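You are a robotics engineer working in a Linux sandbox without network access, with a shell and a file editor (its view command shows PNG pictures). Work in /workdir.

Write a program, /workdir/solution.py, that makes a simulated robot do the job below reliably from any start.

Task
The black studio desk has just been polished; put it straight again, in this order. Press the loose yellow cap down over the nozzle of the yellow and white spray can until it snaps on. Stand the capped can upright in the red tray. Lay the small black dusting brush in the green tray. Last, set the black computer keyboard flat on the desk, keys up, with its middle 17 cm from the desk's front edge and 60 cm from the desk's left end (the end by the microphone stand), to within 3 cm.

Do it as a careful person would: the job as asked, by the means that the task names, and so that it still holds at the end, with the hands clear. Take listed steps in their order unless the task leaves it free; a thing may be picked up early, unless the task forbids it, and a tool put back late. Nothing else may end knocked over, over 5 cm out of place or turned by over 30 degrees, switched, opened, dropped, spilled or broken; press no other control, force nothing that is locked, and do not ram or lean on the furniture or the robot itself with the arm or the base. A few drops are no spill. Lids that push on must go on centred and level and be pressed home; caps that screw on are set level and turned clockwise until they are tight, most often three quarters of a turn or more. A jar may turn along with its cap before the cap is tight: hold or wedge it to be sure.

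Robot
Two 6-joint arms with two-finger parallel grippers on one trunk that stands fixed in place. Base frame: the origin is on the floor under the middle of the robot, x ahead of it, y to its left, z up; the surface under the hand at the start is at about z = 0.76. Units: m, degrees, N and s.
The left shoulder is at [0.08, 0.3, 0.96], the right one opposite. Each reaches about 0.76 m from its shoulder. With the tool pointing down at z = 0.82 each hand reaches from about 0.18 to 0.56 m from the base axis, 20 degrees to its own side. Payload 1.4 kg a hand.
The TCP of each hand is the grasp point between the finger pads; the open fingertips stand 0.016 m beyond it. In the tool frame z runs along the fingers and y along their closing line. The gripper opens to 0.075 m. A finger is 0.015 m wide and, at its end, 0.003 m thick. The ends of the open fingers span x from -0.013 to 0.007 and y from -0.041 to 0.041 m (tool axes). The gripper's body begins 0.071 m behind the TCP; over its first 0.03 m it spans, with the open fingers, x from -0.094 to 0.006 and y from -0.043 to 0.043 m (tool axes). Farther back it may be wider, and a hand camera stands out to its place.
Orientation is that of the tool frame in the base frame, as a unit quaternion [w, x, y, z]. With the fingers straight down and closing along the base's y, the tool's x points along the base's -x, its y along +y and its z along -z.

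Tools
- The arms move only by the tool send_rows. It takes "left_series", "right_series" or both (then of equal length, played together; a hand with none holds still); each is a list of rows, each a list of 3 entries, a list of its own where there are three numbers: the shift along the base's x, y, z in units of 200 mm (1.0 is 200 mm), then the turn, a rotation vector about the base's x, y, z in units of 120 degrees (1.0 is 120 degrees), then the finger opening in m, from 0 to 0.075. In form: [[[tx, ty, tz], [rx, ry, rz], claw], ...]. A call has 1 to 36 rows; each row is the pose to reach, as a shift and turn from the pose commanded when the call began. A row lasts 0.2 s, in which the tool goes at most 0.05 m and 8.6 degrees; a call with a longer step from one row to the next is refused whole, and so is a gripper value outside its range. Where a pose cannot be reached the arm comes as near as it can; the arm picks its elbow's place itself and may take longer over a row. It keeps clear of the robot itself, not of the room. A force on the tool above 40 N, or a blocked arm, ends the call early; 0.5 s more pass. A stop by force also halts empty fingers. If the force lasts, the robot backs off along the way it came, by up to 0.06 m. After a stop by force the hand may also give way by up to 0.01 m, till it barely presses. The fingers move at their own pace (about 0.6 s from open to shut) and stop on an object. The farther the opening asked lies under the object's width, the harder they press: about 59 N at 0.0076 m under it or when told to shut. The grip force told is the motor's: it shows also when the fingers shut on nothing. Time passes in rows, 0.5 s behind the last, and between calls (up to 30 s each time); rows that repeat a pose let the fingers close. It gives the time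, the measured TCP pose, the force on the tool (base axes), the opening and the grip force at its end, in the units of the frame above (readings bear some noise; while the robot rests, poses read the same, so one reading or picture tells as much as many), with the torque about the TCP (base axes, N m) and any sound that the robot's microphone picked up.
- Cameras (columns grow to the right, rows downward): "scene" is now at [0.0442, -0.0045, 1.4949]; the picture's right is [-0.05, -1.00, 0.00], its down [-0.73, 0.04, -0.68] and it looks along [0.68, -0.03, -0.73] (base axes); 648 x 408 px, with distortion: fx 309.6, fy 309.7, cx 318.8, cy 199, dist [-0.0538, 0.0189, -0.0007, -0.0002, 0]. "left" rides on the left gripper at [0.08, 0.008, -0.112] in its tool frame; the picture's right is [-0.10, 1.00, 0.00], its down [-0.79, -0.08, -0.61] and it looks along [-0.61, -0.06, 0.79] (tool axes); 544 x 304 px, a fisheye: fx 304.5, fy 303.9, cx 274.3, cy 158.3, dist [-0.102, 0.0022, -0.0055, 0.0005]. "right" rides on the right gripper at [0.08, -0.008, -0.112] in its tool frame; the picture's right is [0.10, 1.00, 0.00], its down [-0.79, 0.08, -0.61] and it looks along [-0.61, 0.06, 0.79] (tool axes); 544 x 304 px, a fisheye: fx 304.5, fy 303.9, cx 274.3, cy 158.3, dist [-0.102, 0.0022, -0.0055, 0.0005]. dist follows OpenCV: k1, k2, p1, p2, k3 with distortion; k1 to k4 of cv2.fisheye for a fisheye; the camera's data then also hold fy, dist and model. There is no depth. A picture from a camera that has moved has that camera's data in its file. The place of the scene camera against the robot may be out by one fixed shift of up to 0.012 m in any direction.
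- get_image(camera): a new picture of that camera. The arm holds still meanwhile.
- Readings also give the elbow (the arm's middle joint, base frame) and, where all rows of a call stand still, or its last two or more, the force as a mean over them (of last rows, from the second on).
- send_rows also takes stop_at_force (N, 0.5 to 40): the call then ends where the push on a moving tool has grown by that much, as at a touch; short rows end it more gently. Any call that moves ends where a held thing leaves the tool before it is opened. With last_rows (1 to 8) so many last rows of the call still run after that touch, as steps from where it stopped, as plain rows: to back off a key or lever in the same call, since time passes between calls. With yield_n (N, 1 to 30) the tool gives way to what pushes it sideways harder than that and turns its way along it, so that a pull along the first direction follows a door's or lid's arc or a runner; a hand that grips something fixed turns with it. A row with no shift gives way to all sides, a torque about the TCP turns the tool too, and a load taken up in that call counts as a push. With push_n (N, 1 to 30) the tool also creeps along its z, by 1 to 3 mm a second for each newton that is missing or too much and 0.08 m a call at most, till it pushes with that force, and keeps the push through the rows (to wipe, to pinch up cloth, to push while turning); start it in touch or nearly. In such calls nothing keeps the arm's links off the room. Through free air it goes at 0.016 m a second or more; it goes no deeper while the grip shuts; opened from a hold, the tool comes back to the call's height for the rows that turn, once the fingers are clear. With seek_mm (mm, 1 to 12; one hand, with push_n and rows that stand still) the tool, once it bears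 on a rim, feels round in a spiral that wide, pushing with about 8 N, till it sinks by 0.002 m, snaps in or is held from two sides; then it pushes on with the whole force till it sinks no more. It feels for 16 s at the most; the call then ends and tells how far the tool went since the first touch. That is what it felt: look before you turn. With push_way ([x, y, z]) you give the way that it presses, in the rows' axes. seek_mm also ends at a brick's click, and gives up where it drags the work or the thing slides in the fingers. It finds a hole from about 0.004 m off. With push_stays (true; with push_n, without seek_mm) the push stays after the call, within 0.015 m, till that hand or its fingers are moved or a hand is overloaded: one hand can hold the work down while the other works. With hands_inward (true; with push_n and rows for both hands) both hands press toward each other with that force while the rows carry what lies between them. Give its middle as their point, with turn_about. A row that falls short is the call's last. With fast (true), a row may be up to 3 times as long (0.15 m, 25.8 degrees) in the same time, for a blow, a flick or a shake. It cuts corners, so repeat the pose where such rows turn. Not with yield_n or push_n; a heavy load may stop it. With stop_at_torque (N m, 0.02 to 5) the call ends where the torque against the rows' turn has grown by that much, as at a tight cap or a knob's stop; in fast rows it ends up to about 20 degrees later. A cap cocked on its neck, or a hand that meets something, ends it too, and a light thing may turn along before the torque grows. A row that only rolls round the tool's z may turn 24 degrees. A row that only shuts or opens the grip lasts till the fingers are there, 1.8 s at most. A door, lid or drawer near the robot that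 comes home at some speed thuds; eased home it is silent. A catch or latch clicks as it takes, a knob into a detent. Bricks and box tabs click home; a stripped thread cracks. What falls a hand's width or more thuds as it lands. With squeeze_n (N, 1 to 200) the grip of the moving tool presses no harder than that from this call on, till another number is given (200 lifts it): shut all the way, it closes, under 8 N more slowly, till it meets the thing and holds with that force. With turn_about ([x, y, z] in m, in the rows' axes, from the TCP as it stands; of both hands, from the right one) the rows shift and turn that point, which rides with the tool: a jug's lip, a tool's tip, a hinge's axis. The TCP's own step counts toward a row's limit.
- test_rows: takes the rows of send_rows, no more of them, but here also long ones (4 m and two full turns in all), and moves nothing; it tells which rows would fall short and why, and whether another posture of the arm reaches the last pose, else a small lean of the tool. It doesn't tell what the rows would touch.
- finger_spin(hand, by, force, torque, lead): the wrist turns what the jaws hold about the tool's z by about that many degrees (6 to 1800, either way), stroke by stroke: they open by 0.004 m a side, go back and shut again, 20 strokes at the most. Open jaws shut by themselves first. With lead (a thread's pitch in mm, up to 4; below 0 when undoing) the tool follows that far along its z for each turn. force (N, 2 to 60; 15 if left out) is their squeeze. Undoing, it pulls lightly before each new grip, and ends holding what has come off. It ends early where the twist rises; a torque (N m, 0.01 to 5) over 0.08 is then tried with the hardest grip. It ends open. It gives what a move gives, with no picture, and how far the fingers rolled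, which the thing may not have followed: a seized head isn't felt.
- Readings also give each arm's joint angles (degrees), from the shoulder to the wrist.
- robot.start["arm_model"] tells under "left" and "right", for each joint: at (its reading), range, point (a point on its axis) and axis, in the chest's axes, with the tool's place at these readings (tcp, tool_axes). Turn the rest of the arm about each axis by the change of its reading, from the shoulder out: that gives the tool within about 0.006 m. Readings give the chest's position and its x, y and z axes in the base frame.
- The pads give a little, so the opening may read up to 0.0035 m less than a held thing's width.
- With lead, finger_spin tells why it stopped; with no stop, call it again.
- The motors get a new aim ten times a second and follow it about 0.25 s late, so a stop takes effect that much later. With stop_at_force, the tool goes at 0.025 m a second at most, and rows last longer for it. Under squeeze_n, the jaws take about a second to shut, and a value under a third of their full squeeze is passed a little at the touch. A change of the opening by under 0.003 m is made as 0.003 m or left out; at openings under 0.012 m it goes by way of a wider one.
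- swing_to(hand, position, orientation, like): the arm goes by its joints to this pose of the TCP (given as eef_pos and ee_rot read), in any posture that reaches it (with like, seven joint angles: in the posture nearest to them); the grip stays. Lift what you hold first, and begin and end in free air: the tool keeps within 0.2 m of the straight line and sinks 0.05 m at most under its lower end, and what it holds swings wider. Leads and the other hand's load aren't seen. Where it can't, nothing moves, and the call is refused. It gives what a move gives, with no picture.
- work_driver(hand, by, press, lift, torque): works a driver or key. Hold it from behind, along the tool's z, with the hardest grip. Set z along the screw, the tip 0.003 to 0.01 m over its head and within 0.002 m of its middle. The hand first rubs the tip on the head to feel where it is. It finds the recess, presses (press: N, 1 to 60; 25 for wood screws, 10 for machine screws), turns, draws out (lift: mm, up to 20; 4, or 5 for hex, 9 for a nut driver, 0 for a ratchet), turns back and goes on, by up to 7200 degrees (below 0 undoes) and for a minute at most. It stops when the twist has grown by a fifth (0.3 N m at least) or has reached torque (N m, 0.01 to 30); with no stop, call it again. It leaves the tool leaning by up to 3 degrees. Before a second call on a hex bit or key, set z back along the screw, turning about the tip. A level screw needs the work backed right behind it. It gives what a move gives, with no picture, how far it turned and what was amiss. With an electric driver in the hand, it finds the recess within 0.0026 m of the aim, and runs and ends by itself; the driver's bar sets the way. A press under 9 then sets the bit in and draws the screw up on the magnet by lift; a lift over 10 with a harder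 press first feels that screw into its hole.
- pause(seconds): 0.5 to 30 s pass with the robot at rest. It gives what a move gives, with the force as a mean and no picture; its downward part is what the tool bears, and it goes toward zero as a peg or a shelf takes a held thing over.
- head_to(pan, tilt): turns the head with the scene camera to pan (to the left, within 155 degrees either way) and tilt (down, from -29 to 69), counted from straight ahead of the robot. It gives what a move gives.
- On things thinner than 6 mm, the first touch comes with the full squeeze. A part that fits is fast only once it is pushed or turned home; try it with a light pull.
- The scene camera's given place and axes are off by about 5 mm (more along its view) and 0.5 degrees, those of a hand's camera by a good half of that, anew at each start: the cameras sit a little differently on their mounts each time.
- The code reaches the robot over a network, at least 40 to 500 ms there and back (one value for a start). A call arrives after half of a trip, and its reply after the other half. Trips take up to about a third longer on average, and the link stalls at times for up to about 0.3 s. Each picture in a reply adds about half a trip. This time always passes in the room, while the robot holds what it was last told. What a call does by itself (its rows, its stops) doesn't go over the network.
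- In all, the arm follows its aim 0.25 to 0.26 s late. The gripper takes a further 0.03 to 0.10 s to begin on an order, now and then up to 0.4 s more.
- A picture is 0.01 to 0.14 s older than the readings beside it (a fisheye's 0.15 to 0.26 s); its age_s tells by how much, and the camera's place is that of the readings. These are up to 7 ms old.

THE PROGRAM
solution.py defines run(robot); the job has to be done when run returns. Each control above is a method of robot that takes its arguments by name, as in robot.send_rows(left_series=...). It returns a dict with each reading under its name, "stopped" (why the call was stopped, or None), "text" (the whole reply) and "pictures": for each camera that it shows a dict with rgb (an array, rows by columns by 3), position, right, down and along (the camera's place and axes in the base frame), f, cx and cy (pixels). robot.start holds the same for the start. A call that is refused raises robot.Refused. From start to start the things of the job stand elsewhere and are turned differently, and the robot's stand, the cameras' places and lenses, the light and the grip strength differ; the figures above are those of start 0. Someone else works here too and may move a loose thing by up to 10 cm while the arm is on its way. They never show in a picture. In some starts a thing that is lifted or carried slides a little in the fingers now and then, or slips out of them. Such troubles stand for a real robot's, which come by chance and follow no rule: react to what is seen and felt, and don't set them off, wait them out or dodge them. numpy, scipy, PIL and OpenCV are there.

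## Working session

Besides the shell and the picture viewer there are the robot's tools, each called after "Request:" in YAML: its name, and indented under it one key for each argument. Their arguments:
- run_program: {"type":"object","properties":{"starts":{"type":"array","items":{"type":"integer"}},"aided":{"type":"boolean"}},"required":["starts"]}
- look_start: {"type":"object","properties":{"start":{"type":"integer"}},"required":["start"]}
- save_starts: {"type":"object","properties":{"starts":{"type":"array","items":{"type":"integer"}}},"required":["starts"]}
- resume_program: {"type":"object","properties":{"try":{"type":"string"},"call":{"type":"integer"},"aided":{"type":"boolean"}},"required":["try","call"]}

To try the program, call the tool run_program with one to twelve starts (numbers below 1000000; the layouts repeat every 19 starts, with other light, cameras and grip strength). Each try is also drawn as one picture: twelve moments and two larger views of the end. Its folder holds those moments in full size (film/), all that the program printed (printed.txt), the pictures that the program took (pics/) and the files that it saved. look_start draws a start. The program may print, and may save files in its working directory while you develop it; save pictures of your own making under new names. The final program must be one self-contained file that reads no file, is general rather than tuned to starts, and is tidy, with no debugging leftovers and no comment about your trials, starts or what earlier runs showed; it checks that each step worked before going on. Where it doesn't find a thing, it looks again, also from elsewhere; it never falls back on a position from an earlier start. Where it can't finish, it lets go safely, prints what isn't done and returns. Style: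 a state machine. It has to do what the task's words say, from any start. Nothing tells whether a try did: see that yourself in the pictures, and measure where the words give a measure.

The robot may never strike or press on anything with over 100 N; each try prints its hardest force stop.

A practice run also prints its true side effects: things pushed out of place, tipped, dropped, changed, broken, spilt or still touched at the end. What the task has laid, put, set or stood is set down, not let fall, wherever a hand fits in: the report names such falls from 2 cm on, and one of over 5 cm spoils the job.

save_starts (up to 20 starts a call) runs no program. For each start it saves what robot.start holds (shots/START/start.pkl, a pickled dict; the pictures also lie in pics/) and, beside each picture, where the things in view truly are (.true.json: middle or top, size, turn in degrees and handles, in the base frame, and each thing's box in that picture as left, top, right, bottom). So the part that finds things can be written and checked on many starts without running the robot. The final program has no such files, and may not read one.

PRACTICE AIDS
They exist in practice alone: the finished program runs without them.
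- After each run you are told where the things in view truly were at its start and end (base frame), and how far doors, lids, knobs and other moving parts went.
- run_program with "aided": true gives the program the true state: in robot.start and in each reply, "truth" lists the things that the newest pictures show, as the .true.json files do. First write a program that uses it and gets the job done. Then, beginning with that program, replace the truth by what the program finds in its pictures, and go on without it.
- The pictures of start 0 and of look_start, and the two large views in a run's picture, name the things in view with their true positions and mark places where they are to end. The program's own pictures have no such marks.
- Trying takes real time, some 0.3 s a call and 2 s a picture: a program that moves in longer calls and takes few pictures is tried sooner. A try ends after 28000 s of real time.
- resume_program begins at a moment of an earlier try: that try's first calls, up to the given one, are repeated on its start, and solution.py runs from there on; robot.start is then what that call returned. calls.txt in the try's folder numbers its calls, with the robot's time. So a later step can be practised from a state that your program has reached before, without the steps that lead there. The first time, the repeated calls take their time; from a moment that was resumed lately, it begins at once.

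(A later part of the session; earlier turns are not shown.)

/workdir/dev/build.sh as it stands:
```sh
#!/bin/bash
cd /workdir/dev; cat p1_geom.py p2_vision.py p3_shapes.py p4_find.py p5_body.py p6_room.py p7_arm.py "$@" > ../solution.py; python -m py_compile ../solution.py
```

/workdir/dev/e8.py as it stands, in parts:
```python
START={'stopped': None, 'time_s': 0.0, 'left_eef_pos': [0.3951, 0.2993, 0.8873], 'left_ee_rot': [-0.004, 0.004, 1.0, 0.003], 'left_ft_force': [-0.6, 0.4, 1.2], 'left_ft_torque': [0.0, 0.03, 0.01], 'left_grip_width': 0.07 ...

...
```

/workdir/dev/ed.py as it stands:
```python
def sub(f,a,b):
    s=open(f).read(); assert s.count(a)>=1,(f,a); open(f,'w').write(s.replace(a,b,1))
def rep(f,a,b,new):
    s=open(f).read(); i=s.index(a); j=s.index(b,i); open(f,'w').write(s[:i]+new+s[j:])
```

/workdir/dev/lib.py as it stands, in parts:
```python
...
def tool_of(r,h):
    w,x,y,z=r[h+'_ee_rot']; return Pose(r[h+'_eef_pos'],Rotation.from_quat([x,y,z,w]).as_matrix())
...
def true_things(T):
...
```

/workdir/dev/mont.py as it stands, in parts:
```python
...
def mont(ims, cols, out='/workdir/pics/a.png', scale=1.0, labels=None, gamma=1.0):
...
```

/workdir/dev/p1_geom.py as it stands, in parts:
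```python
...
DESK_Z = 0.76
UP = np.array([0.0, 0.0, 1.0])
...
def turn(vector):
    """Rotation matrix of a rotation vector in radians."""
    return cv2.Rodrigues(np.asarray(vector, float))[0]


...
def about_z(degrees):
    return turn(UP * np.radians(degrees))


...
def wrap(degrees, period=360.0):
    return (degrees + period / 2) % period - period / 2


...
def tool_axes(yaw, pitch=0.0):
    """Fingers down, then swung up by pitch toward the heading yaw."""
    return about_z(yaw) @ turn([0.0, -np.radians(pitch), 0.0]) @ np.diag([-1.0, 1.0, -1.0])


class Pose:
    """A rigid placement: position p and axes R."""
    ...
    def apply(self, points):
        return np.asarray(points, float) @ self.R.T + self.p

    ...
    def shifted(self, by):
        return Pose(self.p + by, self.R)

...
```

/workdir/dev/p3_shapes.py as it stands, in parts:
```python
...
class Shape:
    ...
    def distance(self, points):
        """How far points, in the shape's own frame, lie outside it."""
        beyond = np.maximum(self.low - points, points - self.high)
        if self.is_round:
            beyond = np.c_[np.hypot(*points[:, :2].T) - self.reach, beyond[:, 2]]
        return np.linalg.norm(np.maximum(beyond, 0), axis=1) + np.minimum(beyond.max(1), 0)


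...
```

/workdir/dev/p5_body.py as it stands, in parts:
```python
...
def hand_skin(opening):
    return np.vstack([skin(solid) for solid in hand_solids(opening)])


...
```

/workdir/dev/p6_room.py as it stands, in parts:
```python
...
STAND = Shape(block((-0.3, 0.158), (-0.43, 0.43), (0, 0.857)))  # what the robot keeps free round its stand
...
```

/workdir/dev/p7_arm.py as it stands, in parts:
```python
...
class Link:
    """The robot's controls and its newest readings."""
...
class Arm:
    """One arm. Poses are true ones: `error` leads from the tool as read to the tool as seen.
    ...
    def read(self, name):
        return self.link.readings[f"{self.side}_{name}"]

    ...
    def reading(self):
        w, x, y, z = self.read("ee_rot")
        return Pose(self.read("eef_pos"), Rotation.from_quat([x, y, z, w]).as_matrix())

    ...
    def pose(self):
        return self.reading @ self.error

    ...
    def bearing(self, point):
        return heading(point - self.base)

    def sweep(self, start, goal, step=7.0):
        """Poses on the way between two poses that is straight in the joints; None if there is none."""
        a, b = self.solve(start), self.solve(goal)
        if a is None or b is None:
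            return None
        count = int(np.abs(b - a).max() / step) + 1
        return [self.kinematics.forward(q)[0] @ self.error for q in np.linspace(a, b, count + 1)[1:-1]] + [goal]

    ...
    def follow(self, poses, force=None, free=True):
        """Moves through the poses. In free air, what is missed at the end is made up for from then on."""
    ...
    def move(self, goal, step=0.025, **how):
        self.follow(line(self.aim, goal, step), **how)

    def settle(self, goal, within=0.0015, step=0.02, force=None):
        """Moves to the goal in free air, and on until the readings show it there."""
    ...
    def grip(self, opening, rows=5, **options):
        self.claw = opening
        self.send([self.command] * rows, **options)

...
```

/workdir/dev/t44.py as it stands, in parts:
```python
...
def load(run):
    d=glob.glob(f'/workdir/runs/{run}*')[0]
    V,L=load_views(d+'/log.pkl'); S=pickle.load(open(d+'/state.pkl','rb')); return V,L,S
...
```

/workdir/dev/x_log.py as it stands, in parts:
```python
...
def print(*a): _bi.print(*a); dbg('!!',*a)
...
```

Request:
resume_program:
  try: "023_start25"
  call: 246

```text
start 25: the program ran to its end; ended at 433 s after 113 calls; force stops 0; side effects: none; picture: runs/024_start25/film.png
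truly, at the start (base frame, m): furniture polish can middle [0.503, -0.048, 0.857], turned -139.0 degrees; reject tray top [0.48, -0.18, 0.763], turned -90.0 degrees; dusting brush middle [0.316, -0.153, 0.777], turned 160.0 degrees; tested tray top [0.43, -0.3, 0.763], turned 0.0 degrees; computer keyboard middle [0.319, 0.378, 0.768], turned -91.0 degrees; studio desk middle [0.66, -0.572, 0.384], turned -90.0 degrees; print key middle [0.37, 0.293, 0.784], slid to -0.0 (shut 0.0, open 0.004); f twelve key middle [0.37, 0.317, 0.784], slid to -0.0 (shut 0.0, open 0.004); scroll key middle [0.37, 0.274, 0.784], slid to -0.0 (shut 0.0, open 0.004); f eleven key middle [0.37, 0.335, 0.784], slid to -0.0 (shut 0.0, open 0.004); insert key middle [0.345, 0.293, 0.784], slid to -0.0 (shut 0.0, open 0.004); pause key middle [0.369, 0.256, 0.784], slid to -0.0 (shut 0.0, open 0.004); home key middle [0.345, 0.275, 0.784], slid to -0.0 (shut 0.0, open 0.004); backspace key middle [0.346, 0.326, 0.784], slid to -0.0 (shut 0.0, open 0.004); f ten key middle [0.371, 0.354, 0.784], slid to -0.0 (shut 0.0, open 0.004); page up key middle [0.345, 0.256, 0.784], slid to -0.0 (shut 0.0, open 0.004)
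truly, at the end (base frame, m): furniture polish can middle [0.483, -0.18, 0.86], turned -126.0 degrees; reject tray top [0.48, -0.18, 0.763], turned -90.0 degrees; dusting brush middle [0.435, -0.301, 0.78], turned 179.0 degrees; tested tray top [0.43, -0.3, 0.763], turned 0.0 degrees; computer keyboard middle [0.348, 0.262, 0.768], turned -89.0 degrees; studio desk middle [0.66, -0.572, 0.384], turned -90.0 degrees; function key middle [0.3, 0.249, 0.784], slid to -0.0 (shut 0.0, open 0.004); right alt key middle [0.3, 0.273, 0.784], slid to -0.0 (shut 0.0, open 0.004); menu key middle [0.301, 0.226, 0.784], slid to -0.0 (shut 0.0, open 0.004); slash key middle [0.319, 0.252, 0.784], slid to -0.0 (shut 0.0, open 0.004); period key middle [0.319, 0.271, 0.784], slid to -0.0 (shut 0.0, open 0.004); keypad enter key middle [0.314, 0.06, 0.784], slid to -0.0 (shut 0.0, open 0.004); comma key middle [0.318, 0.29, 0.784], slid to -0.0 (shut 0.0, open 0.004); right control key middle [0.301, 0.203, 0.784], slid to -0.0 (shut 0.0, open 0.004); right shift key middle [0.32, 0.217, 0.784], slid to -0.0 (shut 0.0, open 0.004); keypad period key middle [0.304, 0.079, 0.784], slid to -0.0 (shut 0.0, open 0.004)
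truly, parts that move: print key slides from 0 (shut) to 4 (open) mm: -0 at the start, -0 to -0 on the way, -0 at the end; f twelve key slides from 0 (shut) to 4 (open) mm: -0 at the start, -0 to -0 on the way, -0 at the end; scroll key slides from 0 (shut) to 4 (open) mm: -0 at the start, -0 to -0 on the way, -0 at the end; f eleven key slides from 0 (shut) to 4 (open) mm: -0 at the start, -0 to -0 on the way, -0 at the end; insert key slides from 0 (shut) to 4 (open) mm: -0 at the start, -0 to -0 on the way, -0 at the end; pause key slides from 0 (shut) to 4 (open) mm: -0 at the start, -0 to -0 on the way, -0 at the end; home key slides from 0 (shut) to 4 (open) mm: -0 at the start, -0 to -0 on the way, -0 at the end; backspace key slides from 0 (shut) to 4 (open) mm: -0 at the start, -0 to -0 on the way, -0 at the end
0.6, 0.6] miss [-0.   0.1  0. ]
    push 0.274 0 tip x 272.5 h 2.4 ft [-2.9, -1.0, 1.4] miss [ 1.5 -0.5  0.5]
    push 0.282 0 tip x 277.1 h -0.2 ft [-3.8, -0.5, 2.0] miss [ 4.7 -1.2  3.1]
    push 0.284 2 tip x 278.2 h 0.3 ft [-2.9, 0.0, -5.4] miss [ 5.6 -0.6  2.6]
    push 0.284 4 tip x 279.0 h 0.4 ft [-4.4, -1.9, -5.1] miss [ 4.9 -0.9  2.5]
back down 10 tip x 262.1 h 9.7 ft [-2.1, 0.5, 0.5] miss [-0.1  0.2  0.3]
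back down 8 tip x 263.4 h 8.2 ft [0.0, 0.9, 2.3] miss [-1.4  0.4 -0.2]
back down 6 tip x 263.1 h 6.1 ft [0.2, 0.7, 2.0] miss [-1.1  0.6 -0.1]
back down 4 tip x 263.7 h 4.0 ft [0.6, 0.3, 0.8] miss [-1.7  0.4 -0. ]
back down 2 tip x 264.0 h 1.8 ft [1.2, 0.6, 1.7] miss [-2.   0.3  0.2]
back down 0 tip x 263.8 h -0.2 ft [0.1, 0.3, 0.7] miss [-1.8  0.5  0.2]
back down -2 tip x 264.1 h -0.5 ft [-1.0, 1.4, 4.4] miss [-2.   0.5 -1.5]
back down -4 tip x 264.2 h -0.5 ft [-2.7, 1.4, 7.2] miss [-2.1  0.5 -3.5]
back down -6 tip x 264.2 h -0.6 ft [-1.7, 1.7, 10.5] miss [-2.1  0.5 -5.4]
back start 12 tip x 264.1 h 12.1 ft [2.3, 0.2, -1.1] miss [-2.1  0.2 -0.1]
    push 0.274 0 tip x 273.3 h 11.2 ft [-1.9, 1.0, 1.0] miss [0.6 0.9 0.8]
    push 0.282 0 tip x 276.2 h 11.4 ft [-3.2, 0.5, 0.9] miss [5.4 0.2 0.6]
    push 0.284 2 tip x 276.9 h 11.3 ft [-6.6, 0.8, 1.3] miss [6.7 1.  0.7]
    push 0.284 4 tip x 277.9 h 11.5 ft [-4.2, 0.2, -3.3] miss [5.8 0.2 0.5]
back start 9 tip x 261.9 h 9.1 ft [-1.3, -0.8, 0.6] miss [ 0.1 -0.2 -0.1]
    push 0.274 0 tip x 273.0 h 6.5 ft [-2.3, 0.8, 0.3] miss [0.9 0.7 2.5]
    push 0.282 0 tip x 274.3 h 5.9 ft [-3.7, -0.2, 2.0] miss [7.2 0.5 3.1]
    push 0.284 2 tip x 275.6 h 6.5 ft [-5.3, 0.1, -2.2] miss [ 8.  -0.1  2.5]
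    push 0.284 4 tip x 277.0 h 7.0 ft [-6.8, -1.1, -2.8] miss [6.6 0.  2. ]
back start 6 tip x 263.2 h 6.6 ft [0.0, -0.5, 0.8] miss [-1.2  0.2 -0.6]
    push 0.274 0 tip x 271.8 h 3.4 ft [-2.4, 0.0, 1.0] miss [2.  0.3 2.6]
    push 0.282 0 tip x 273.9 h 3.3 ft [-3.7, 0.1, 0.7] miss [7.6 0.3 2.7]
    push 0.284 2 tip x 275.2 h 3.6 ft [-7.0, 0.2, -0.7] miss [8.2 0.7 2.4]
    push 0.284 4 tip x 276.0 h 3.7 ft [-5.8, 0.0, -1.4] miss [7.5 0.8 2.3]
back start 3 tip x 262.1 h 2.4 ft [1.6, -0.4, -0.2] miss [-0.2 -0.4  0.6]
    push 0.274 0 tip x 272.2 h 3.0 ft [-2.9, 0.1, 0.5] miss [ 1.7  0.2 -0. ]
    push 0.282 0 tip x 273.5 h 1.9 ft [-4.1, 0.1, 2.2] miss [8.  0.7 1.1]
    push 0.284 2 tip x 274.8 h 2.2 ft [-6.4, -1.3, 2.0] miss [ 8.7 -0.1  0.8]
    push 0.284 4 tip x 275.3 h 2.3 ft [-9.0, -1.0, 0.5] miss [8.2 0.1 0.7]
```

```bash
cd /workdir; head -32 runs/024_start25/printed.txt; ls runs/024_start25/pics | grep right.png | tail -12; cat dev/mont.py
```

```text
fwd down 10 tip x 262.2 h 10.3 ft [-0.2, -0.1, 2.5] miss [-0.1  0.9 -0.4]
fwd down 8 tip x 260.9 h 6.7 ft [-0.1, -0.3, 1.4] miss [1.1 0.4 1.2]
fwd down 6 tip x 262.2 h 5.7 ft [-0.3, 0.3, 2.4] miss [-0.2  0.5  0.2]
fwd down 4 tip x 262.5 h 3.8 ft [0.7, 0.3, 2.1] miss [-0.5  0.5  0.1]
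fwd down 2 tip x 262.5 h 1.0 ft [-1.5, -0.8, 0.0] miss [-0.5  0.1  0.9]
fwd down 0 tip x 262.8 h -0.7 ft [-0.7, 0.6, 2.1] miss [-0.8  0.2  0.6]
fwd down -2 tip x 262.1 h -3.2 ft [-0.9, -0.3, 2.6] miss [-0.1  0.2  1.1]
fwd down -4 tip x 262.2 h -3.4 ft [-2.3, 0.6, 9.5] miss [-0.2  0.1 -0.7]
fwd down -6 tip x 262.3 h -3.6 ft [-6.9, 2.6, 20.5] miss [-0.2  0.5 -2.5]
fwd start 12 tip x 262.6 h 12.1 ft [0.5, 2.1, -3.1] miss [-0.5  0.4 -0.2]
    push 0.274 0 tip x 270.6 h 10.1 ft [-2.2, 0.0, 1.5] miss [ 3.3 -0.4  1.8]
    push 0.282 0 tip x 278.0 h 9.0 ft [-3.3, 0.7, 2.1] miss [ 3.9 -0.4  2.9]
    push 0.284 2 tip x 278.8 h 9.3 ft [-5.5, -0.1, 5.5] miss [ 4.9 -0.5  2.6]
    push 0.284 4 tip x 279.7 h 10.0 ft [-5.2, -0.1, -3.2] miss [ 4.1 -0.4  1.9]
fwd start 9 tip x 261.0 h 8.0 ft [-2.0, -0.5, 0.7] miss [1.  0.5 1. ]
    push 0.274 0 tip x 271.9 h 8.6 ft [-1.7, -0.4, 0.9] miss [2.  0.5 0.4]
    push 0.282 0 tip x 276.5 h 6.2 ft [-2.4, -0.3, 2.0] miss [5.3 0.6 2.7]
    push 0.284 2 tip x 277.2 h 5.6 ft [-5.2, 0.8, 1.8] miss [6.6 1.3 3.3]
    push 0.284 4 tip x 278.5 h 5.9 ft [-5.7, 0.7, -2.3] miss [5.3 0.8 3. ]
fwd start 6 tip x 261.9 h 5.2 ft [-0.4, 1.3, 1.1] miss [-0.   0.   0.7]
    push 0.274 0 tip x 273.1 h 4.8 ft [-2.7, -1.7, 2.2] miss [0.9 0.1 1.2]
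    push 0.282 0 tip x 277.0 h 3.2 ft [-2.8, -1.7, 0.9] miss [4.8 0.4 2.7]
    push 0.284 2 tip x 277.5 h 3.6 ft [-4.7, 0.1, -1.0] miss [6.3 0.5 2.3]
    push 0.284 4 tip x 278.4 h 3.4 ft [-6.7, -2.7, -1.6] miss [5.5 0.3 2.5]
fwd start 3 tip x 262.1 h 3.0 ft [1.3, 0.6, 0.6] miss [-0.   0.1  0. ]
    push 0.274 0 tip x 272.5 h 2.4 ft [-2.9, -1.0, 1.4] miss [ 1.5 -0.5  0.5]
    push 0.282 0 tip x 277.1 h -0.2 ft [-3.8, -0.5, 2.0] miss [ 4.7 -1.2  3.1]
    push 0.284 2 tip x 278.2 h 0.3 ft [-2.9, 0.0, -5.4] miss [ 5.6 -0.6  2.6]
    push 0.284 4 tip x 279.0 h 0.4 ft [-4.4, -1.9, -5.1] miss [ 4.9 -0.9  2.5]
back down 10 tip x 262.1 h 9.7 ft [-2.1, 0.5, 0.5] miss [-0.1  0.2  0.3]
back down 8 tip x 263.4 h 8.2 ft [0.0, 0.9, 2.3] miss [-1.4  0.4 -0.2]
back down 6 tip x 263.1 h 6.1 ft [0.2, 0.7, 2.0] miss [-1.1  0.6 -0.1]
302_right.png
311_right.png
322_right.png
329_right.png
338_right.png
354_right.png
365_right.png
377_right.png
388_right.png
399_right.png
import sys, numpy as np
from PIL import Image, ImageDraw
def mont(ims, cols, out='/workdir/pics/a.png', scale=1.0, labels=None, gamma=1.0):
    ims=[Image.open(i).convert('RGB') if isinstance(i,str) else Image.fromarray(np.ascontiguousarray(i)).convert('RGB') for i in ims]
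    if gamma!=1: ims=[Image.fromarray((255*(np.array(i)/255.)**gamma).astype(np.uint8)) for i in ims]
    ims=[i.resize((int(i.width*scale),int(i.height*scale)),Image.BICUBIC) for i in ims]
    w=max(i.width for i in ims); h=max(i.height for i in ims); rows=(len(ims)+cols-1)//cols
    M=Image.new('RGB',(w*cols,h*rows))
    for k,i in enumerate(ims):
        if labels: ImageDraw.Draw(i).text((3,3),str(labels[k]),fill=(0,255,255))
        M.paste(i,(w*(k%cols),h*(k//cols)))
    M.save(out)
if __name__=='__main__':
    mont(sys.argv[3:],int(sys.argv[1]),scale=float(sys.argv[2]),labels=[a.split('/')[-1] for a in sys.argv[3:]])
```

```bash
cd /workdir/dev; python - <<'P'
from mont import mont
from PIL import Image
import numpy as np
fs=[302,311,322,338,354,365]
ims=[np.array(Image.open(f'/workdir/runs/024_start25/pics/{f}_right.png').convert('RGB')) for f in fs]
mont([ims[1]],1,out='/workdir/pics/a.png',gamma=.6)
P
```

```text
(no output)
```

View /workdir/pics/a.png

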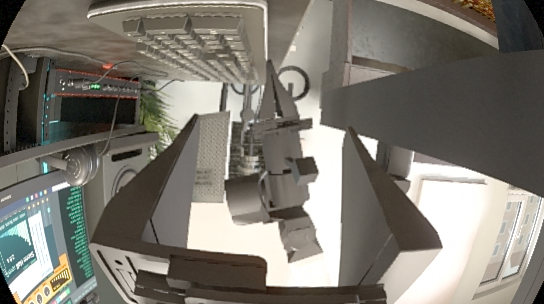

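```bash
cd /workdir/dev; python - <<'P'
from mont import mont
from PIL import Image
import numpy as np
fs=[302,311,338,365]
ims=[np.array(Image.open(f'/workdir/runs/024_start25/pics/{f}_right.png').convert('RGB'))[0:120,215:315][::-1,::-1] for f in fs]
mont(ims,4,out='/workdir/pics/a.png',gamma=.7,scale=2.6,labels=['on desk','h 10 fwd','h 3 fwd','h 11 back'])
P
```

```text
(no output)
```

View /workdir/pics/a.png

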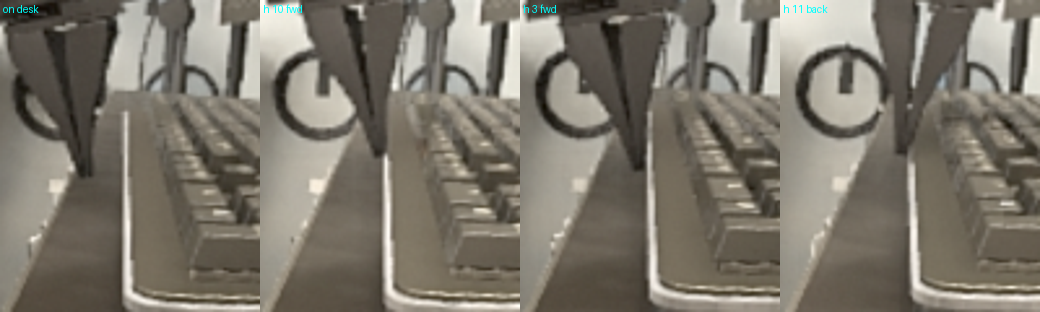

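```bash
cd /workdir/dev; cat > t54.py <<'P'
from lib import *
import re
# keyboard starts
for s in range(19):
    T=json.load(open(f'/workdir/shots/{s}/pics/000_scene.true.json'))['things']; o=true_things(T)
    if 'keyboard' not in o: print(s,'?'); continue
    k,c=o['keyboard'],o['corner']
    print(s,'front %.2f'%c.p[0],'kb',k.p[:2],'yaw %.0f'%wrap(k.yaw+90,180),'gap %.0f'%(1000*(k.p[0]-.071-c.p[0])),'off',(1000*(c.p+[.17,-.6,0]-k.p)[:2]).round())
pts=hand_skin(0.0)
for d in sorted(glob.glob('../runs/02[0-3]*/log.txt')):
    L=None
    for l in open(d):
        m=re.match(r'\s+(\d+) l \[.*F \[-0\. -0\. -3\.\]',l)
        if m:
            L=L or pickle.load(open(d.replace('log.txt','log.pkl'),'rb')); r=L[int(m.group(1))][1]; t=tool_of(r,'left')
            print(d[8:-8],'r %.2f'%np.hypot(t.p[0]-.08,t.p[1]-.3),'desk at reading %.1f'%(1000*(t.apply(pts)[:,2].min()-.76)),'z',t.R[:,2].round(2),'ftz',r['left_ft_force'][2])
P
python t54.py
```

```text
0 front 0.30 kb [0.418 0.46 ] yaw -1 gap 47 off [  52. -155.]
1 front 0.30 kb [0.429 0.331] yaw -1 gap 58 off [  41. -126.]
2 front 0.30 kb [0.384 0.269] yaw -1 gap 13 off [ 86. -64.]
3 front 0.35 kb [0.483 0.425] yaw -1 gap 62 off [  37. -169.]
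4 front 0.25 kb [0.393 0.314] yaw -1 gap 72 off [  27. -108.]
5 front 0.25 kb [0.406 0.415] yaw -1 gap 85 off [  14. -159.]
6 front 0.25 kb [0.319 0.378] yaw -1 gap -2 off [ 101. -122.]
7 front 0.35 kb [0.534 0.359] yaw -1 gap 113 off [ -14. -153.]
8 front 0.25 kb [0.394 0.339] yaw -1 gap 73 off [ 26. -83.]
9 front 0.30 kb [0.367 0.354] yaw -1 gap -4 off [103. -98.]
10 front 0.30 kb [0.355 0.22 ] yaw -1 gap -16 off [115.  36.]
11 front 0.30 kb [0.392 0.298] yaw -1 gap 21 off [ 78. -92.]
12 front 0.30 kb [0.369 0.373] yaw -1 gap -2 off [101. -68.]
13 front 0.30 kb [0.379 0.208] yaw -1 gap 8 off [91. -2.]
14 front 0.30 kb [0.368 0.332] yaw -1 gap -3 off [102. -76.]
15 front 0.25 kb [0.365 0.353] yaw -1 gap 44 off [ 55. -97.]
16 front 0.25 kb [0.352 0.474] yaw -1 gap 31 off [  68. -168.]
17 front 0.35 kb [0.471 0.355] yaw -1 gap 50 off [ 49. -99.]
18 front 0.30 kb [0.366 0.203] yaw -1 gap -5 off [104.   3.]
021_start12 r 0.42 desk at reading 2.0 z [ 0.   -0.1  -0.99] ftz 8.6
021_start14 r 0.40 desk at reading 1.2 z [ 0.  -0.1 -1. ] ftz 8.8
021_start6 r 0.40 desk at reading 3.6 z [-0.   -0.11 -0.99] ftz 8.4
021_start9 r 0.41 desk at reading -0.1 z [ 0.   -0.1  -0.99] ftz 6.5
023_start21 r 0.37 desk at reading 0.2 z [ 0.   -0.1  -0.99] ftz 7.9
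023_start25 r 0.40 desk at reading 3.8 z [-0.   -0.11 -0.99] ftz 9.3
023_start26 r 0.53 desk at reading -1.2 z [ 0.49 -0.12 -0.86] ftz 6.5
023_start29 r 0.45 desk at reading -1.1 z [ 0.01  0.11 -0.99] ftz 6.0
023_start31 r 0.43 desk at reading 2.0 z [-0.01 -0.11 -0.99] ftz 7.5
023_start35 r 0.50 desk at reading 5.6 z [ 0.5  -0.11 -0.86] ftz 6.9
```

```bash
cd /workdir/dev; cat > e9.py <<'P'
def run(robot):
    link=Link(robot); right,arm=Arm(link,'right'),Arm(link,'left')
    arm.grip(0.0,3,squeeze_n=20)
    pts=hand_skin(0.0)
    def at(x,y,h,axes):
        rel=pts@axes.T; i=rel[:,2].argmin()
        return Pose(np.array([x,y,DESK_Z+h])-rel[i],axes)
    h=lambda:1000*(arm.reading.apply(pts)[:,2].min()-DESK_Z)
    arm.move(arm.aim.shifted(0.03*UP))
    out=[]
    for y,back,facing in ((0.27,-4,90),(0.27,15,90),(0.27,15,-90),(0.27,6,0),(0.52,-4,90),(0.66,-4,90),(0.66,15,0)):
        x=0.28; b=arm.bearing(np.array([x,y,0]))
        axes=about_z(b)@turn(-np.radians(back)*np.eye(3)[1])@tool_axes(facing)
        try:
            arm.follow(arm.sweep(arm.aim,at(x,y,0.07,axes)))
            arm.settle(at(x,y,0.012,axes),0.003,0.012); log=[]
            for d in (0.003,0,-0.003,-0.006,-0.009):
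                arm.move(at(x,y,d,axes),0.004,force=-3*UP,free=False); log.append('%.1f/%.0f'%(h(),arm.read('ft_force')[2]))
                if arm.read('ft_force')[2]>12: break
            out.append('r%.2f b%d f%d: '%(np.hypot(x-.08,y-.3),back,facing)+' '.join(log[-3:]))
            arm.aim=arm.pose; arm.move(at(x,y,0.07,axes),force=(0,0,0))
        except Exception as t: out.append(str(t)[:50]); arm.move(arm.pose.shifted(0.06*UP))
    print('\n'.join(out))
P
./build.sh e9.py
```

```text
(no output)
```

Request:
run_program:
  starts: [4,5,8,42,43]

```text
start 4: the program crashed; ended at 30 s after 17 calls; force stops 0; side effects: none; picture: runs/025_start4/film.png
truly, at the start (base frame, m): furniture polish can middle [0.474, -0.115, 0.857], turned 51.0 degrees; reject tray top [0.48, -0.23, 0.763], turned -90.0 degrees; dusting brush middle [0.295, -0.258, 0.777], turned 131.0 degrees; tested tray top [0.43, -0.35, 0.763], turned 0.0 degrees; computer keyboard middle [0.393, 0.314, 0.768], turned -91.0 degrees; studio desk middle [0.66, -0.622, 0.384], turned -90.0 degrees; open bracket key middle [0.401, 0.3, 0.784], slid to -0.0 (shut 0.0, open 0.004); quote key middle [0.383, 0.295, 0.784], slid to -0.0 (shut 0.0, open 0.004); p key middle [0.402, 0.319, 0.784], slid to -0.0 (shut 0.0, open 0.004); semicolon key middle [0.383, 0.314, 0.784], slid to -0.0 (shut 0.0, open 0.004); close bracket key middle [0.401, 0.281, 0.784], slid to -0.0 (shut 0.0, open 0.004); minus key middle [0.42, 0.309, 0.784], slid to -0.0 (shut 0.0, open 0.004); equals key middle [0.42, 0.29, 0.784], slid to -0.0 (shut 0.0, open 0.004); slash key middle [0.364, 0.305, 0.784], slid to -0.0 (shut 0.0, open 0.004); l key middle [0.383, 0.333, 0.784], slid to -0.0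 (shut 0.0, open 0.004); zero key middle [0.42, 0.328, 0.784], slid to -0.0 (shut 0.0, open 0.004)
truly, at the end (base frame, m): furniture polish can middle [0.474, -0.115, 0.857], turned 51.0 degrees; reject tray top [0.48, -0.23, 0.763], turned -90.0 degrees; dusting brush middle [0.295, -0.258, 0.777], turned 131.0 degrees; tested tray top [0.43, -0.35, 0.763], turned 0.0 degrees; computer keyboard middle [0.393, 0.314, 0.768], turned -91.0 degrees; studio desk middle [0.66, -0.622, 0.384], turned -90.0 degrees; menu key middle [0.345, 0.28, 0.784], slid to -0.0 (shut 0.0, open 0.004); right control key middle [0.345, 0.256, 0.784], slid to -0.0 (shut 0.0, open 0.004); function key middle [0.345, 0.303, 0.784], slid to -0.0 (shut 0.0, open 0.004); left key middle [0.344, 0.231, 0.784], slid to -0.0 (shut 0.0, open 0.004); right alt key middle [0.346, 0.326, 0.784], slid to -0.0 (shut 0.0, open 0.004); down key middle [0.344, 0.212, 0.784], slid to -0.0 (shut 0.0, open 0.004); right shift key middle [0.364, 0.27, 0.784], slid to -0.0 (shut 0.0, open 0.004); tested tray middle [0.43, -0.35, 0.772], turned 0.0 degrees; slash key middle [0.364, 0.305, 0.784], slid to -0.0 (shut 0.0, open 0.004); right key middle [0.344, 0.193, 0.784], slid to -0.0 (shut 0.0, open 0.004)
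truly, parts that move: open bracket key slides from 0 (shut) to 4 (open) mm: -0 at the start, -0 to -0 on the way, -0 at the end; quote key slides from 0 (shut) to 4 (open) mm: -0 at the start, -0 to -0 on the way, -0 at the end; p key slides from 0 (shut) to 4 (open) mm: -0 at the start, -0 to -0 on the way, -0 at the end; semicolon key slides from 0 (shut) to 4 (open) mm: -0 at the start, -0 to -0 on the way, -0 at the end; close bracket key slides from 0 (shut) to 4 (open) mm: -0 at the start, -0 to -0 on the way, -0 at the end; minus key slides from 0 (shut) to 4 (open) mm: -0 at the start, -0 to -0 on the way, -0 at the end; equals key slides from 0 (shut) to 4 (open) mm: -0 at the start, -0 to -0 on the way, -0 at the end; slash key slides from 0 (shut) to 4 (open) mm: -0 at the start, -0 to -0 on the way, -0 at the end
Traceback (most recent call last):
  File "solution.py", line 1126, in run
    arm.follow(arm.sweep(arm.aim,at(x,y,0.07,axes)))
    ~~~~~~~~~~^^^^^^^^^^^^^^^^^^^^^^^^^^^^^^^^^^^^^^
  File "solution.py", line 1022, in follow
    self.send(commands + commands[-1:])
    ~~~~~~~~~^^^^^^^^^^^^^^^^^^^^^^^^^^
  File "solution.py", line 1014, in send
    raise Trouble(f"the {self.side} arm stopped: {reply['stopped'] or 'out of reach'}")
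<run_path>.Trouble: the left arm stopped: out of reach

During handling of the above exception, another exception occurred:

Traceback (most recent call last):
  File "solution.py", line 1133, in run
    except Exception as t: out.append(str(t)[:50]); arm.move(arm.pose.shifted(0.06*UP))
                                                    ~~~~~~~~^^^^^^^^^^^^^^^^^^^^^^^^^^^
  File "solution.py", line 1039, in move
    self.follow(line(self.aim, goal, step), **how)
    ~~~~~~~~~~~^^^^^^^^^^^^^^^^^^^^^^^^^^^^^^^^^^^
  File "solution.py", line 1022, in follow
    self.send(commands + commands[-1:])
    ~~~~~~~~~^^^^^^^^^^^^^^^^^^^^^^^^^^
  File "solution.py", line 1014, in send
    raise Trouble(f"the {self.side} arm stopped: {reply['stopped'] or 'out of reach'}")
<run_path>.Trouble: the left arm stopped: out of reach

start 5: the program crashed; ended at 29 s after 15 calls; force stops 0; side effects: none; picture: runs/025_start5/film.png
truly, at the start (base frame, m): furniture polish can middle [0.489, -0.066, 0.857], turned 153.0 degrees; reject tray top [0.48, -0.18, 0.763], turned -90.0 degrees; dusting brush middle [0.334, -0.142, 0.777], turned -29.0 degrees; tested tray top [0.43, -0.3, 0.763], turned 0.0 degrees; computer keyboard middle [0.406, 0.415, 0.768], turned -91.0 degrees; studio desk middle [0.66, -0.572, 0.384], turned -90.0 degrees; page down key middle [0.413, 0.293, 0.784], slid to -0.0 (shut 0.0, open 0.004); end key middle [0.413, 0.312, 0.784], slid to -0.0 (shut 0.0, open 0.004); up key middle [0.376, 0.313, 0.784], slid to -0.0 (shut 0.0, open 0.004); keypad four key middle [0.394, 0.27, 0.784], slid to -0.0 (shut 0.0, open 0.004); keypad seven key middle [0.413, 0.27, 0.784], slid to -0.0 (shut 0.0, open 0.004); page up key middle [0.432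, 0.293, 0.784], slid to -0.0 (shut 0.0, open 0.004); delete key middle [0.413, 0.331, 0.784], slid to -0.0 (shut 0.0, open 0.004); home key middle [0.432, 0.312, 0.784], slid to -0.0 (shut 0.0, open 0.004); keypad one key middle [0.375, 0.27, 0.784], slid to -0.0 (shut 0.0, open 0.004); right key middle [0.357, 0.294, 0.784], slid to -0.0 (shut 0.0, open 0.004)
truly, at the end (base frame, m): furniture polish can middle [0.489, -0.066, 0.857], turned 153.0 degrees; reject tray top [0.48, -0.18, 0.763], turned -90.0 degrees; dusting brush middle [0.334, -0.142, 0.777], turned -29.0 degrees; tested tray top [0.43, -0.3, 0.763], turned 0.0 degrees; computer keyboard middle [0.406, 0.415, 0.768], turned -91.0 degrees; studio desk middle [0.66, -0.572, 0.384], turned -90.0 degrees; tested tray middle [0.43, -0.3, 0.772], turned 0.0 degrees; keypad zero key middle [0.356, 0.261, 0.784], slid to -0.0 (shut 0.0, open 0.004); right key middle [0.357, 0.294, 0.784], slid to -0.0 (shut 0.0, open 0.004); keypad period key middle [0.356, 0.233, 0.784], slid to -0.0 (shut 0.0, open 0.004); down key middle [0.357, 0.313, 0.784], slid to -0.0 (shut 0.0, open 0.004); left key middle [0.357, 0.332, 0.784], slid to -0.0 (shut 0.0, open 0.004); keypad one key middle [0.375, 0.27, 0.784], slid to -0.0 (shut 0.0, open 0.004); keypad two key middle [0.375, 0.252, 0.784], slid to -0.0 (shut 0.0, open 0.004); keypad enter key middle [0.365, 0.215, 0.784], slid to -0.0 (shut 0.0, open 0.004); keypad three key middle [0.375, 0.233, 0.784], slid to -0.0 (shut 0.0, open 0.004)
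truly, parts that move: page down key slides from 0 (shut) to 4 (open) mm: -0 at the start, -0 to -0 on the way, -0 at the end; end key slides from 0 (shut) to 4 (open) mm: -0 at the start, -0 to -0 on the way, -0 at the end; up key slides from 0 (shut) to 4 (open) mm: -0 at the start, -0 to -0 on the way, -0 at the end; keypad four key slides from 0 (shut) to 4 (open) mm: -0 at the start, -0 to -0 on the way, -0 at the end; keypad seven key slides from 0 (shut) to 4 (open) mm: -0 at the start, -0 to -0 on the way, -0 at the end; page up key slides from 0 (shut) to 4 (open) mm: -0 at the start, -0 to -0 on the way, -0 at the end; delete key slides from 0 (shut) to 4 (open) mm: -0 at the start, -0 to -0 on the way, -0 at the end; home key slides from 0 (shut) to 4 (open) mm: -0 at the start, -0 to -0 on the way, -0 at the end
Traceback (most recent call last):
  File "solution.py", line 1126, in run
    arm.follow(arm.sweep(arm.aim,at(x,y,0.07,axes)))
    ~~~~~~~~~~^^^^^^^^^^^^^^^^^^^^^^^^^^^^^^^^^^^^^^
  File "solution.py", line 1022, in follow
    self.send(commands + commands[-1:])
    ~~~~~~~~~^^^^^^^^^^^^^^^^^^^^^^^^^^
  File "solution.py", line 1014, in send
    raise Trouble(f"the {self.side} arm stopped: {reply['stopped'] or 'out of reach'}")
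<run_path>.Trouble: the left arm stopped: out of reach

During handling of the above exception, another exception occurred:

Traceback (most recent call last):
  File "solution.py", line 1133, in run
    except Exception as t: out.append(str(t)[:50]); arm.move(arm.pose.shifted(0.06*UP))
                                                    ~~~~~~~~^^^^^^^^^^^^^^^^^^^^^^^^^^^
  File "solution.py", line 1039, in move
    self.follow(line(self.aim, goal, step), **how)
    ~~~~~~~~~~~^^^^^^^^^^^^^^^^^^^^^^^^^^^^^^^^^^^
  File "solution.py", line 1022, in follow
    self.send(commands + commands[-1:])
    ~~~~~~~~~^^^^^^^^^^^^^^^^^^^^^^^^^^
  File "solution.py", line 1014, in send
    raise Trouble(f"the {self.side} arm stopped: {reply['stopped'] or 'out of reach'}")
<run_path>.Trouble: the left arm stopped: out of reach

start 8: the program crashed; ended at 32 s after 20 calls; force stops 0; side effects: none; picture: runs/025_start8/film.png
truly, at the start (base frame, m): furniture polish can middle [0.467, -0.065, 0.857], turned 86.0 degrees; reject tray top [0.48, -0.18, 0.763], turned -90.0 degrees; dusting brush middle [0.309, -0.257, 0.777], turned -137.0 degrees; tested tray top [0.43, -0.3, 0.763], turned 0.0 degrees; computer keyboard middle [0.394, 0.339, 0.768], turned -91.0 degrees; studio desk middle [0.66, -0.572, 0.384], turned -90.0 degrees; close bracket key middle [0.402, 0.306, 0.784], slid to -0.0 (shut 0.0, open 0.004); enter key middle [0.383, 0.29, 0.784], slid to -0.0 (shut 0.0, open 0.004); backslash key middle [0.402, 0.283, 0.784], slid to -0.0 (shut 0.0, open 0.004); backspace key middle [0.421, 0.287, 0.784], slid to -0.0 (shut 0.0, open 0.004); quote key middle [0.384, 0.32, 0.784], slid to -0.0 (shut 0.0, open 0.004); open bracket key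 middle [0.402, 0.325, 0.784], slid to -0.0 (shut 0.0, open 0.004); equals key middle [0.421, 0.315, 0.784], slid to -0.0 (shut 0.0, open 0.004); right shift key middle [0.365, 0.295, 0.784], slid to -0.0 (shut 0.0, open 0.004); semicolon key middle [0.384, 0.339, 0.784], slid to -0.0 (shut 0.0, open 0.004); delete key middle [0.401, 0.255, 0.784], slid to -0.0 (shut 0.0, open 0.004)
truly, at the end (base frame, m): furniture polish can middle [0.467, -0.065, 0.857], turned 86.0 degrees; reject tray top [0.48, -0.18, 0.763], turned -90.0 degrees; dusting brush middle [0.309, -0.257, 0.777], turned -137.0 degrees; tested tray top [0.43, -0.3, 0.763], turned 0.0 degrees; computer keyboard middle [0.394, 0.339, 0.768], turned -91.0 degrees; studio desk middle [0.66, -0.572, 0.384], turned -90.0 degrees; right control key middle [0.346, 0.281, 0.784], slid to -0.0 (shut 0.0, open 0.004); left key middle [0.345, 0.256, 0.784], slid to -0.0 (shut 0.0, open 0.004); down key middle [0.345, 0.237, 0.784], slid to -0.0 (shut 0.0, open 0.004); menu key middle [0.346, 0.305, 0.784], slid to -0.0 (shut 0.0, open 0.004); tested tray middle [0.43, -0.3, 0.772], turned 0.0 degrees; right key middle [0.345, 0.218, 0.784], slid to -0.0 (shut 0.0, open 0.004); function key middle [0.346, 0.328, 0.784], slid to -0.0 (shut 0.0, open 0.004); right shift key middle [0.365, 0.295, 0.784], slid to -0.0 (shut 0.0, open 0.004); up key middle [0.364, 0.237, 0.784], slid to -0.0 (shut 0.0, open 0.004); right alt key middle [0.347, 0.351, 0.784], slid to -0.0 (shut 0.0, open 0.004)
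truly, parts that move: close bracket key slides from 0 (shut) to 4 (open) mm: -0 at the start, -0 to -0 on the way, -0 at the end; enter key slides from 0 (shut) to 4 (open) mm: -0 at the start, -0 to -0 on the way, -0 at the end; backslash key slides from 0 (shut) to 4 (open) mm: -0 at the start, -0 to -0 on the way, -0 at the end; backspace key slides from 0 (shut) to 4 (open) mm: -0 at the start, -0 to -0 on the way, -0 at the end; quote key slides from 0 (shut) to 4 (open) mm: -0 at the start, -0 to -0 on the way, -0 at the end; open bracket key slides from 0 (shut) to 4 (open) mm: -0 at the start, -0 to -0 on the way, -0 at the end; equals key slides from 0 (shut) to 4 (open) mm: -0 at the start, -0 to -0 on the way, -0 at the end; right shift key slides from 0 (shut) to 4 (open) mm: -0 at the start, -0 to -0 on the way, -0 at the end
Traceback (most recent call last):
  File "solution.py", line 1126, in run
    arm.follow(arm.sweep(arm.aim,at(x,y,0.07,axes)))
    ~~~~~~~~~~^^^^^^^^^^^^^^^^^^^^^^^^^^^^^^^^^^^^^^
  File "solution.py", line 1022, in follow
    self.send(commands + commands[-1:])
    ~~~~~~~~~^^^^^^^^^^^^^^^^^^^^^^^^^^
  File "solution.py", line 1014, in send
    raise Trouble(f"the {self.side} arm stopped: {reply['stopped'] or 'out of reach'}")
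<run_path>.Trouble: the left arm stopped: out of reach

During handling of the above exception, another exception occurred:

Traceback (most recent call last):
  File "solution.py", line 1133, in run
    except Exception as t: out.append(str(t)[:50]); arm.move(arm.pose.shifted(0.06*UP))
                                                    ~~~~~~~~^^^^^^^^^^^^^^^^^^^^^^^^^^^
  File "solution.py", line 1039, in move
    self.follow(line(self.aim, goal, step), **how)
    ~~~~~~~~~~~^^^^^^^^^^^^^^^^^^^^^^^^^^^^^^^^^^^
  File "solution.py", line 1022, in follow
    self.send(commands + commands[-1:])
    ~~~~~~~~~^^^^^^^^^^^^^^^^^^^^^^^^^^
  File "solution.py", line 1014, in send
    raise Trouble(f"the {self.side} arm stopped: {reply['stopped'] or 'out of reach'}")
<run_path>.Trouble: the left arm stopped: out of reach

start 42: the program crashed; ended at 29 s after 17 calls; force stops 0; side effects: none; picture: runs/025_start42/film.png
truly, at the start (base frame, m): furniture polish can middle [0.474, -0.115, 0.857], turned 51.0 degrees; reject tray top [0.48, -0.23, 0.763], turned -90.0 degrees; dusting brush middle [0.295, -0.258, 0.777], turned 131.0 degrees; tested tray top [0.43, -0.35, 0.763], turned 0.0 degrees; computer keyboard middle [0.393, 0.314, 0.768], turned -91.0 degrees; studio desk middle [0.66, -0.622, 0.384], turned -90.0 degrees; open bracket key middle [0.401, 0.3, 0.784], slid to -0.0 (shut 0.0, open 0.004); quote key middle [0.383, 0.295, 0.784], slid to -0.0 (shut 0.0, open 0.004); p key middle [0.402, 0.319, 0.784], slid to -0.0 (shut 0.0, open 0.004); semicolon key middle [0.383, 0.314, 0.784], slid to -0.0 (shut 0.0, open 0.004); close bracket key middle [0.401, 0.281, 0.784], slid to -0.0 (shut 0.0, open 0.004); minus key middle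 [0.42, 0.309, 0.784], slid to -0.0 (shut 0.0, open 0.004); equals key middle [0.42, 0.29, 0.784], slid to -0.0 (shut 0.0, open 0.004); slash key middle [0.364, 0.305, 0.784], slid to -0.0 (shut 0.0, open 0.004); l key middle [0.383, 0.333, 0.784], slid to -0.0 (shut 0.0, open 0.004); zero key middle [0.42, 0.328, 0.784], slid to -0.0 (shut 0.0, open 0.004)
truly, at the end (base frame, m): furniture polish can middle [0.474, -0.115, 0.857], turned 51.0 degrees; reject tray top [0.48, -0.23, 0.763], turned -90.0 degrees; dusting brush middle [0.295, -0.258, 0.777], turned 131.0 degrees; tested tray top [0.43, -0.35, 0.763], turned 0.0 degrees; computer keyboard middle [0.393, 0.314, 0.768], turned -91.0 degrees; studio desk middle [0.66, -0.622, 0.384], turned -90.0 degrees; menu key middle [0.345, 0.28, 0.784], slid to -0.0 (shut 0.0, open 0.004); right control key middle [0.345, 0.256, 0.784], slid to -0.0 (shut 0.0, open 0.004); function key middle [0.345, 0.303, 0.784], slid to -0.0 (shut 0.0, open 0.004); left key middle [0.344, 0.231, 0.784], slid to -0.0 (shut 0.0, open 0.004); right alt key middle [0.346, 0.326, 0.784], slid to -0.0 (shut 0.0, open 0.004); down key middle [0.344, 0.212, 0.784], slid to -0.0 (shut 0.0, open 0.004); right shift key middle [0.364, 0.27, 0.784], slid to -0.0 (shut 0.0, open 0.004); tested tray middle [0.43, -0.35, 0.772], turned 0.0 degrees; slash key middle [0.364, 0.305, 0.784], slid to -0.0 (shut 0.0, open 0.004); right key middle [0.344, 0.193, 0.784], slid to -0.0 (shut 0.0, open 0.004)
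truly, parts that move: open bracket key slides from 0 (shut) to 4 (open) mm: -0 at the start, -0 to -0 on the way, -0 at the end; quote key slides from 0 (shut) to 4 (open) mm: -0 at the start, -0 to -0 on the way, -0 at the end; p key slides from 0 (shut) to 4 (open) mm: -0 at the start, -0 to -0 on the way, -0 at the end; semicolon key slides from 0 (shut) to 4 (open) mm: -0 at the start, -0 to -0 on the way, -0 at the end; close bracket key slides from 0 (shut) to 4 (open) mm: -0 at the start, -0 to -0 on the way, -0 at the end; minus key slides from 0 (shut) to 4 (open) mm: -0 at the start, -0 to -0 on the way, -0 at the end; equals key slides from 0 (shut) to 4 (open) mm: -0 at the start, -0 to -0 on the way, -0 at the end; slash key slides from 0 (shut) to 4 (open) mm: -0 at the start, -0 to -0 on the way, -0 at the end
Traceback (most recent call last):
  File "solution.py", line 1126, in run
    arm.follow(arm.sweep(arm.aim,at(x,y,0.07,axes)))
    ~~~~~~~~~~^^^^^^^^^^^^^^^^^^^^^^^^^^^^^^^^^^^^^^
  File "solution.py", line 1022, in follow
    self.send(commands + commands[-1:])
    ~~~~~~~~~^^^^^^^^^^^^^^^^^^^^^^^^^^
  File "solution.py", line 1014, in send
    raise Trouble(f"the {self.side} arm stopped: {reply['stopped'] or 'out of reach'}")
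<run_path>.Trouble: the left arm stopped: out of reach

During handling of the above exception, another exception occurred:

Traceback (most recent call last):
  File "solution.py", line 1133, in run
    except Exception as t: out.append(str(t)[:50]); arm.move(arm.pose.shifted(0.06*UP))
                                                    ~~~~~~~~^^^^^^^^^^^^^^^^^^^^^^^^^^^
  File "solution.py", line 1039, in move
    self.follow(line(self.aim, goal, step), **how)
    ~~~~~~~~~~~^^^^^^^^^^^^^^^^^^^^^^^^^^^^^^^^^^^
  File "solution.py", line 1022, in follow
    self.send(commands + commands[-1:])
    ~~~~~~~~~^^^^^^^^^^^^^^^^^^^^^^^^^^
  File "solution.py", line 1014, in send
    raise Trouble(f"the {self.side} arm stopped: {reply['stopped'] or 'out of reach'}")
<run_path>.Trouble: the left arm stopped: out of reach

start 43: the program crashed; ended at 29 s after 15 calls; force stops 0; side effects: none; picture: runs/025_start43/film.png
truly, at the start (base frame, m): furniture polish can middle [0.489, -0.066, 0.857], turned 153.0 degrees; reject tray top [0.48, -0.18, 0.763], turned -90.0 degrees; dusting brush middle [0.334, -0.142, 0.777], turned -29.0 degrees; tested tray top [0.43, -0.3, 0.763], turned 0.0 degrees; computer keyboard middle [0.406, 0.415, 0.768], turned -91.0 degrees; studio desk middle [0.66, -0.572, 0.384], turned -90.0 degrees; page down key middle [0.413, 0.293, 0.784], slid to -0.0 (shut 0.0, open 0.004); end key middle [0.413, 0.312, 0.784], slid to -0.0 (shut 0.0, open 0.004); keypad four key middle [0.394, 0.27, 0.784], slid to -0.0 (shut 0.0, open 0.004); up key middle [0.376, 0.313, 0.784], slid to -0.0 (shut 0.0, open 0.004); keypad seven key middle [0.413, 0.27, 0.784], slid to -0.0 (shut 0.0, open 0.004); page up key middle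 [0.432, 0.293, 0.784], slid to -0.0 (shut 0.0, open 0.004); keypad one key middle [0.375, 0.27, 0.784], slid to -0.0 (shut 0.0, open 0.004); home key middle [0.432, 0.312, 0.784], slid to -0.0 (shut 0.0, open 0.004); delete key middle [0.413, 0.331, 0.784], slid to -0.0 (shut 0.0, open 0.004); num key middle [0.431, 0.27, 0.784], slid to -0.0 (shut 0.0, open 0.004)
truly, at the end (base frame, m): furniture polish can middle [0.489, -0.066, 0.857], turned 153.0 degrees; reject tray top [0.48, -0.18, 0.763], turned -90.0 degrees; dusting brush middle [0.334, -0.142, 0.777], turned -29.0 degrees; tested tray top [0.43, -0.3, 0.763], turned 0.0 degrees; computer keyboard middle [0.406, 0.415, 0.768], turned -91.0 degrees; studio desk middle [0.66, -0.572, 0.384], turned -90.0 degrees; keypad zero key middle [0.356, 0.261, 0.784], slid to -0.0 (shut 0.0, open 0.004); tested tray middle [0.43, -0.3, 0.772], turned 0.0 degrees; right key middle [0.357, 0.294, 0.784], slid to -0.0 (shut 0.0, open 0.004); keypad period key middle [0.356, 0.233, 0.784], slid to -0.0 (shut 0.0, open 0.004); down key middle [0.357, 0.313, 0.784], slid to -0.0 (shut 0.0, open 0.004); left key middle [0.357, 0.332, 0.784], slid to -0.0 (shut 0.0, open 0.004); keypad one key middle [0.375, 0.27, 0.784], slid to -0.0 (shut 0.0, open 0.004); keypad two key middle [0.375, 0.252, 0.784], slid to -0.0 (shut 0.0, open 0.004); keypad enter key middle [0.365, 0.215, 0.784], slid to -0.0 (shut 0.0, open 0.004); keypad three key middle [0.375, 0.233, 0.784], slid to -0.0 (shut 0.0, open 0.004)
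truly, parts that move: page down key slides from 0 (shut) to 4 (open) mm: -0 at the start, -0 to -0 on the way, -0 at the end; end key slides from 0 (shut) to 4 (open) mm: -0 at the start, -0 to -0 on the way, -0 at the end; keypad four key slides from 0 (shut) to 4 (open) mm: -0 at the start, -0 to -0 on the way, -0 at the end; up key slides from 0 (shut) to 4 (open) mm: -0 at the start, -0 to -0 on the way, -0 at the end; keypad seven key slides from 0 (shut) to 4 (open) mm: -0 at the start, -0 to -0 on the way, -0 at the end; page up key slides from 0 (shut) to 4 (open) mm: -0 at the start, -0 to -0 on the way, -0 at the end; keypad one key slides from 0 (shut) to 4 (open) mm: -0 at the start, -0 to -0 on the way, -0 at the end; home key slides from 0 (shut) to 4 (open) mm: -0 at the start, -0 to -0 on the way, -0 at the end
Traceback (most recent call last):
  File "solution.py", line 1126, in run
    arm.follow(arm.sweep(arm.aim,at(x,y,0.07,axes)))
    ~~~~~~~~~~^^^^^^^^^^^^^^^^^^^^^^^^^^^^^^^^^^^^^^
  File "solution.py", line 1022, in follow
    self.send(commands + commands[-1:])
    ~~~~~~~~~^^^^^^^^^^^^^^^^^^^^^^^^^^
  File "solution.py", line 1014, in send
    raise Trouble(f"the {self.side} arm stopped: {reply['stopped'] or 'out of reach'}")
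<run_path>.Trouble: the left arm stopped: out of reach

During handling of the above exception, another exception occurred:

Traceback (most recent call last):
  File "solution.py", line 1133, in run
    except Exception as t: out.append(str(t)[:50]); arm.move(arm.pose.shifted(0.06*UP))
                                                    ~~~~~~~~^^^^^^^^^^^^^^^^^^^^^^^^^^^
  File "solution.py", line 1039, in move
    self.follow(line(self.aim, goal, step), **how)
    ~~~~~~~~~~~^^^^^^^^^^^^^^^^^^^^^^^^^^^^^^^^^^^
  File "solution.py", line 1022, in follow
    self.send(commands + commands[-1:])
    ~~~~~~~~~^^^^^^^^^^^^^^^^^^^^^^^^^^
  File "solution.py", line 1014, in send
    raise Trouble(f"the {self.side} arm stopped: {reply['stopped'] or 'out of reach'}")
<run_path>.Trouble: the left arm stopped: out of reach
```

```bash
cd /workdir/dev; python - <<'P'
from ed import *
sub('e9.py',"((0.27,-4,90),(0.27,15,90),(0.27,15,-90),(0.27,6,0),(0.52,-4,90),(0.66,-4,90),(0.66,15,0))","((0.27,-4,90),(0.27,-4,-90),(0.27,6,0),(0.45,15,90),(0.52,-4,90),(0.66,-4,90),(0.66,15,0))")
sub('e9.py',"        try:\n","        if STAND.distance(at(x,y,0,axes).apply(pts)).min()<0.008: continue\n        try:\n")
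sub('e9.py',"out.append(str(t)[:50]); arm.move(arm.pose.shifted(0.06*UP))","out.append(str(t)[:50]); break")
sub('e9.py',"    print('\\n'.join(out))","    open('out.txt','w').write('\\n'.join(out)+'\\n')")
P
./build.sh e9.py
```

```text
(no output)
```

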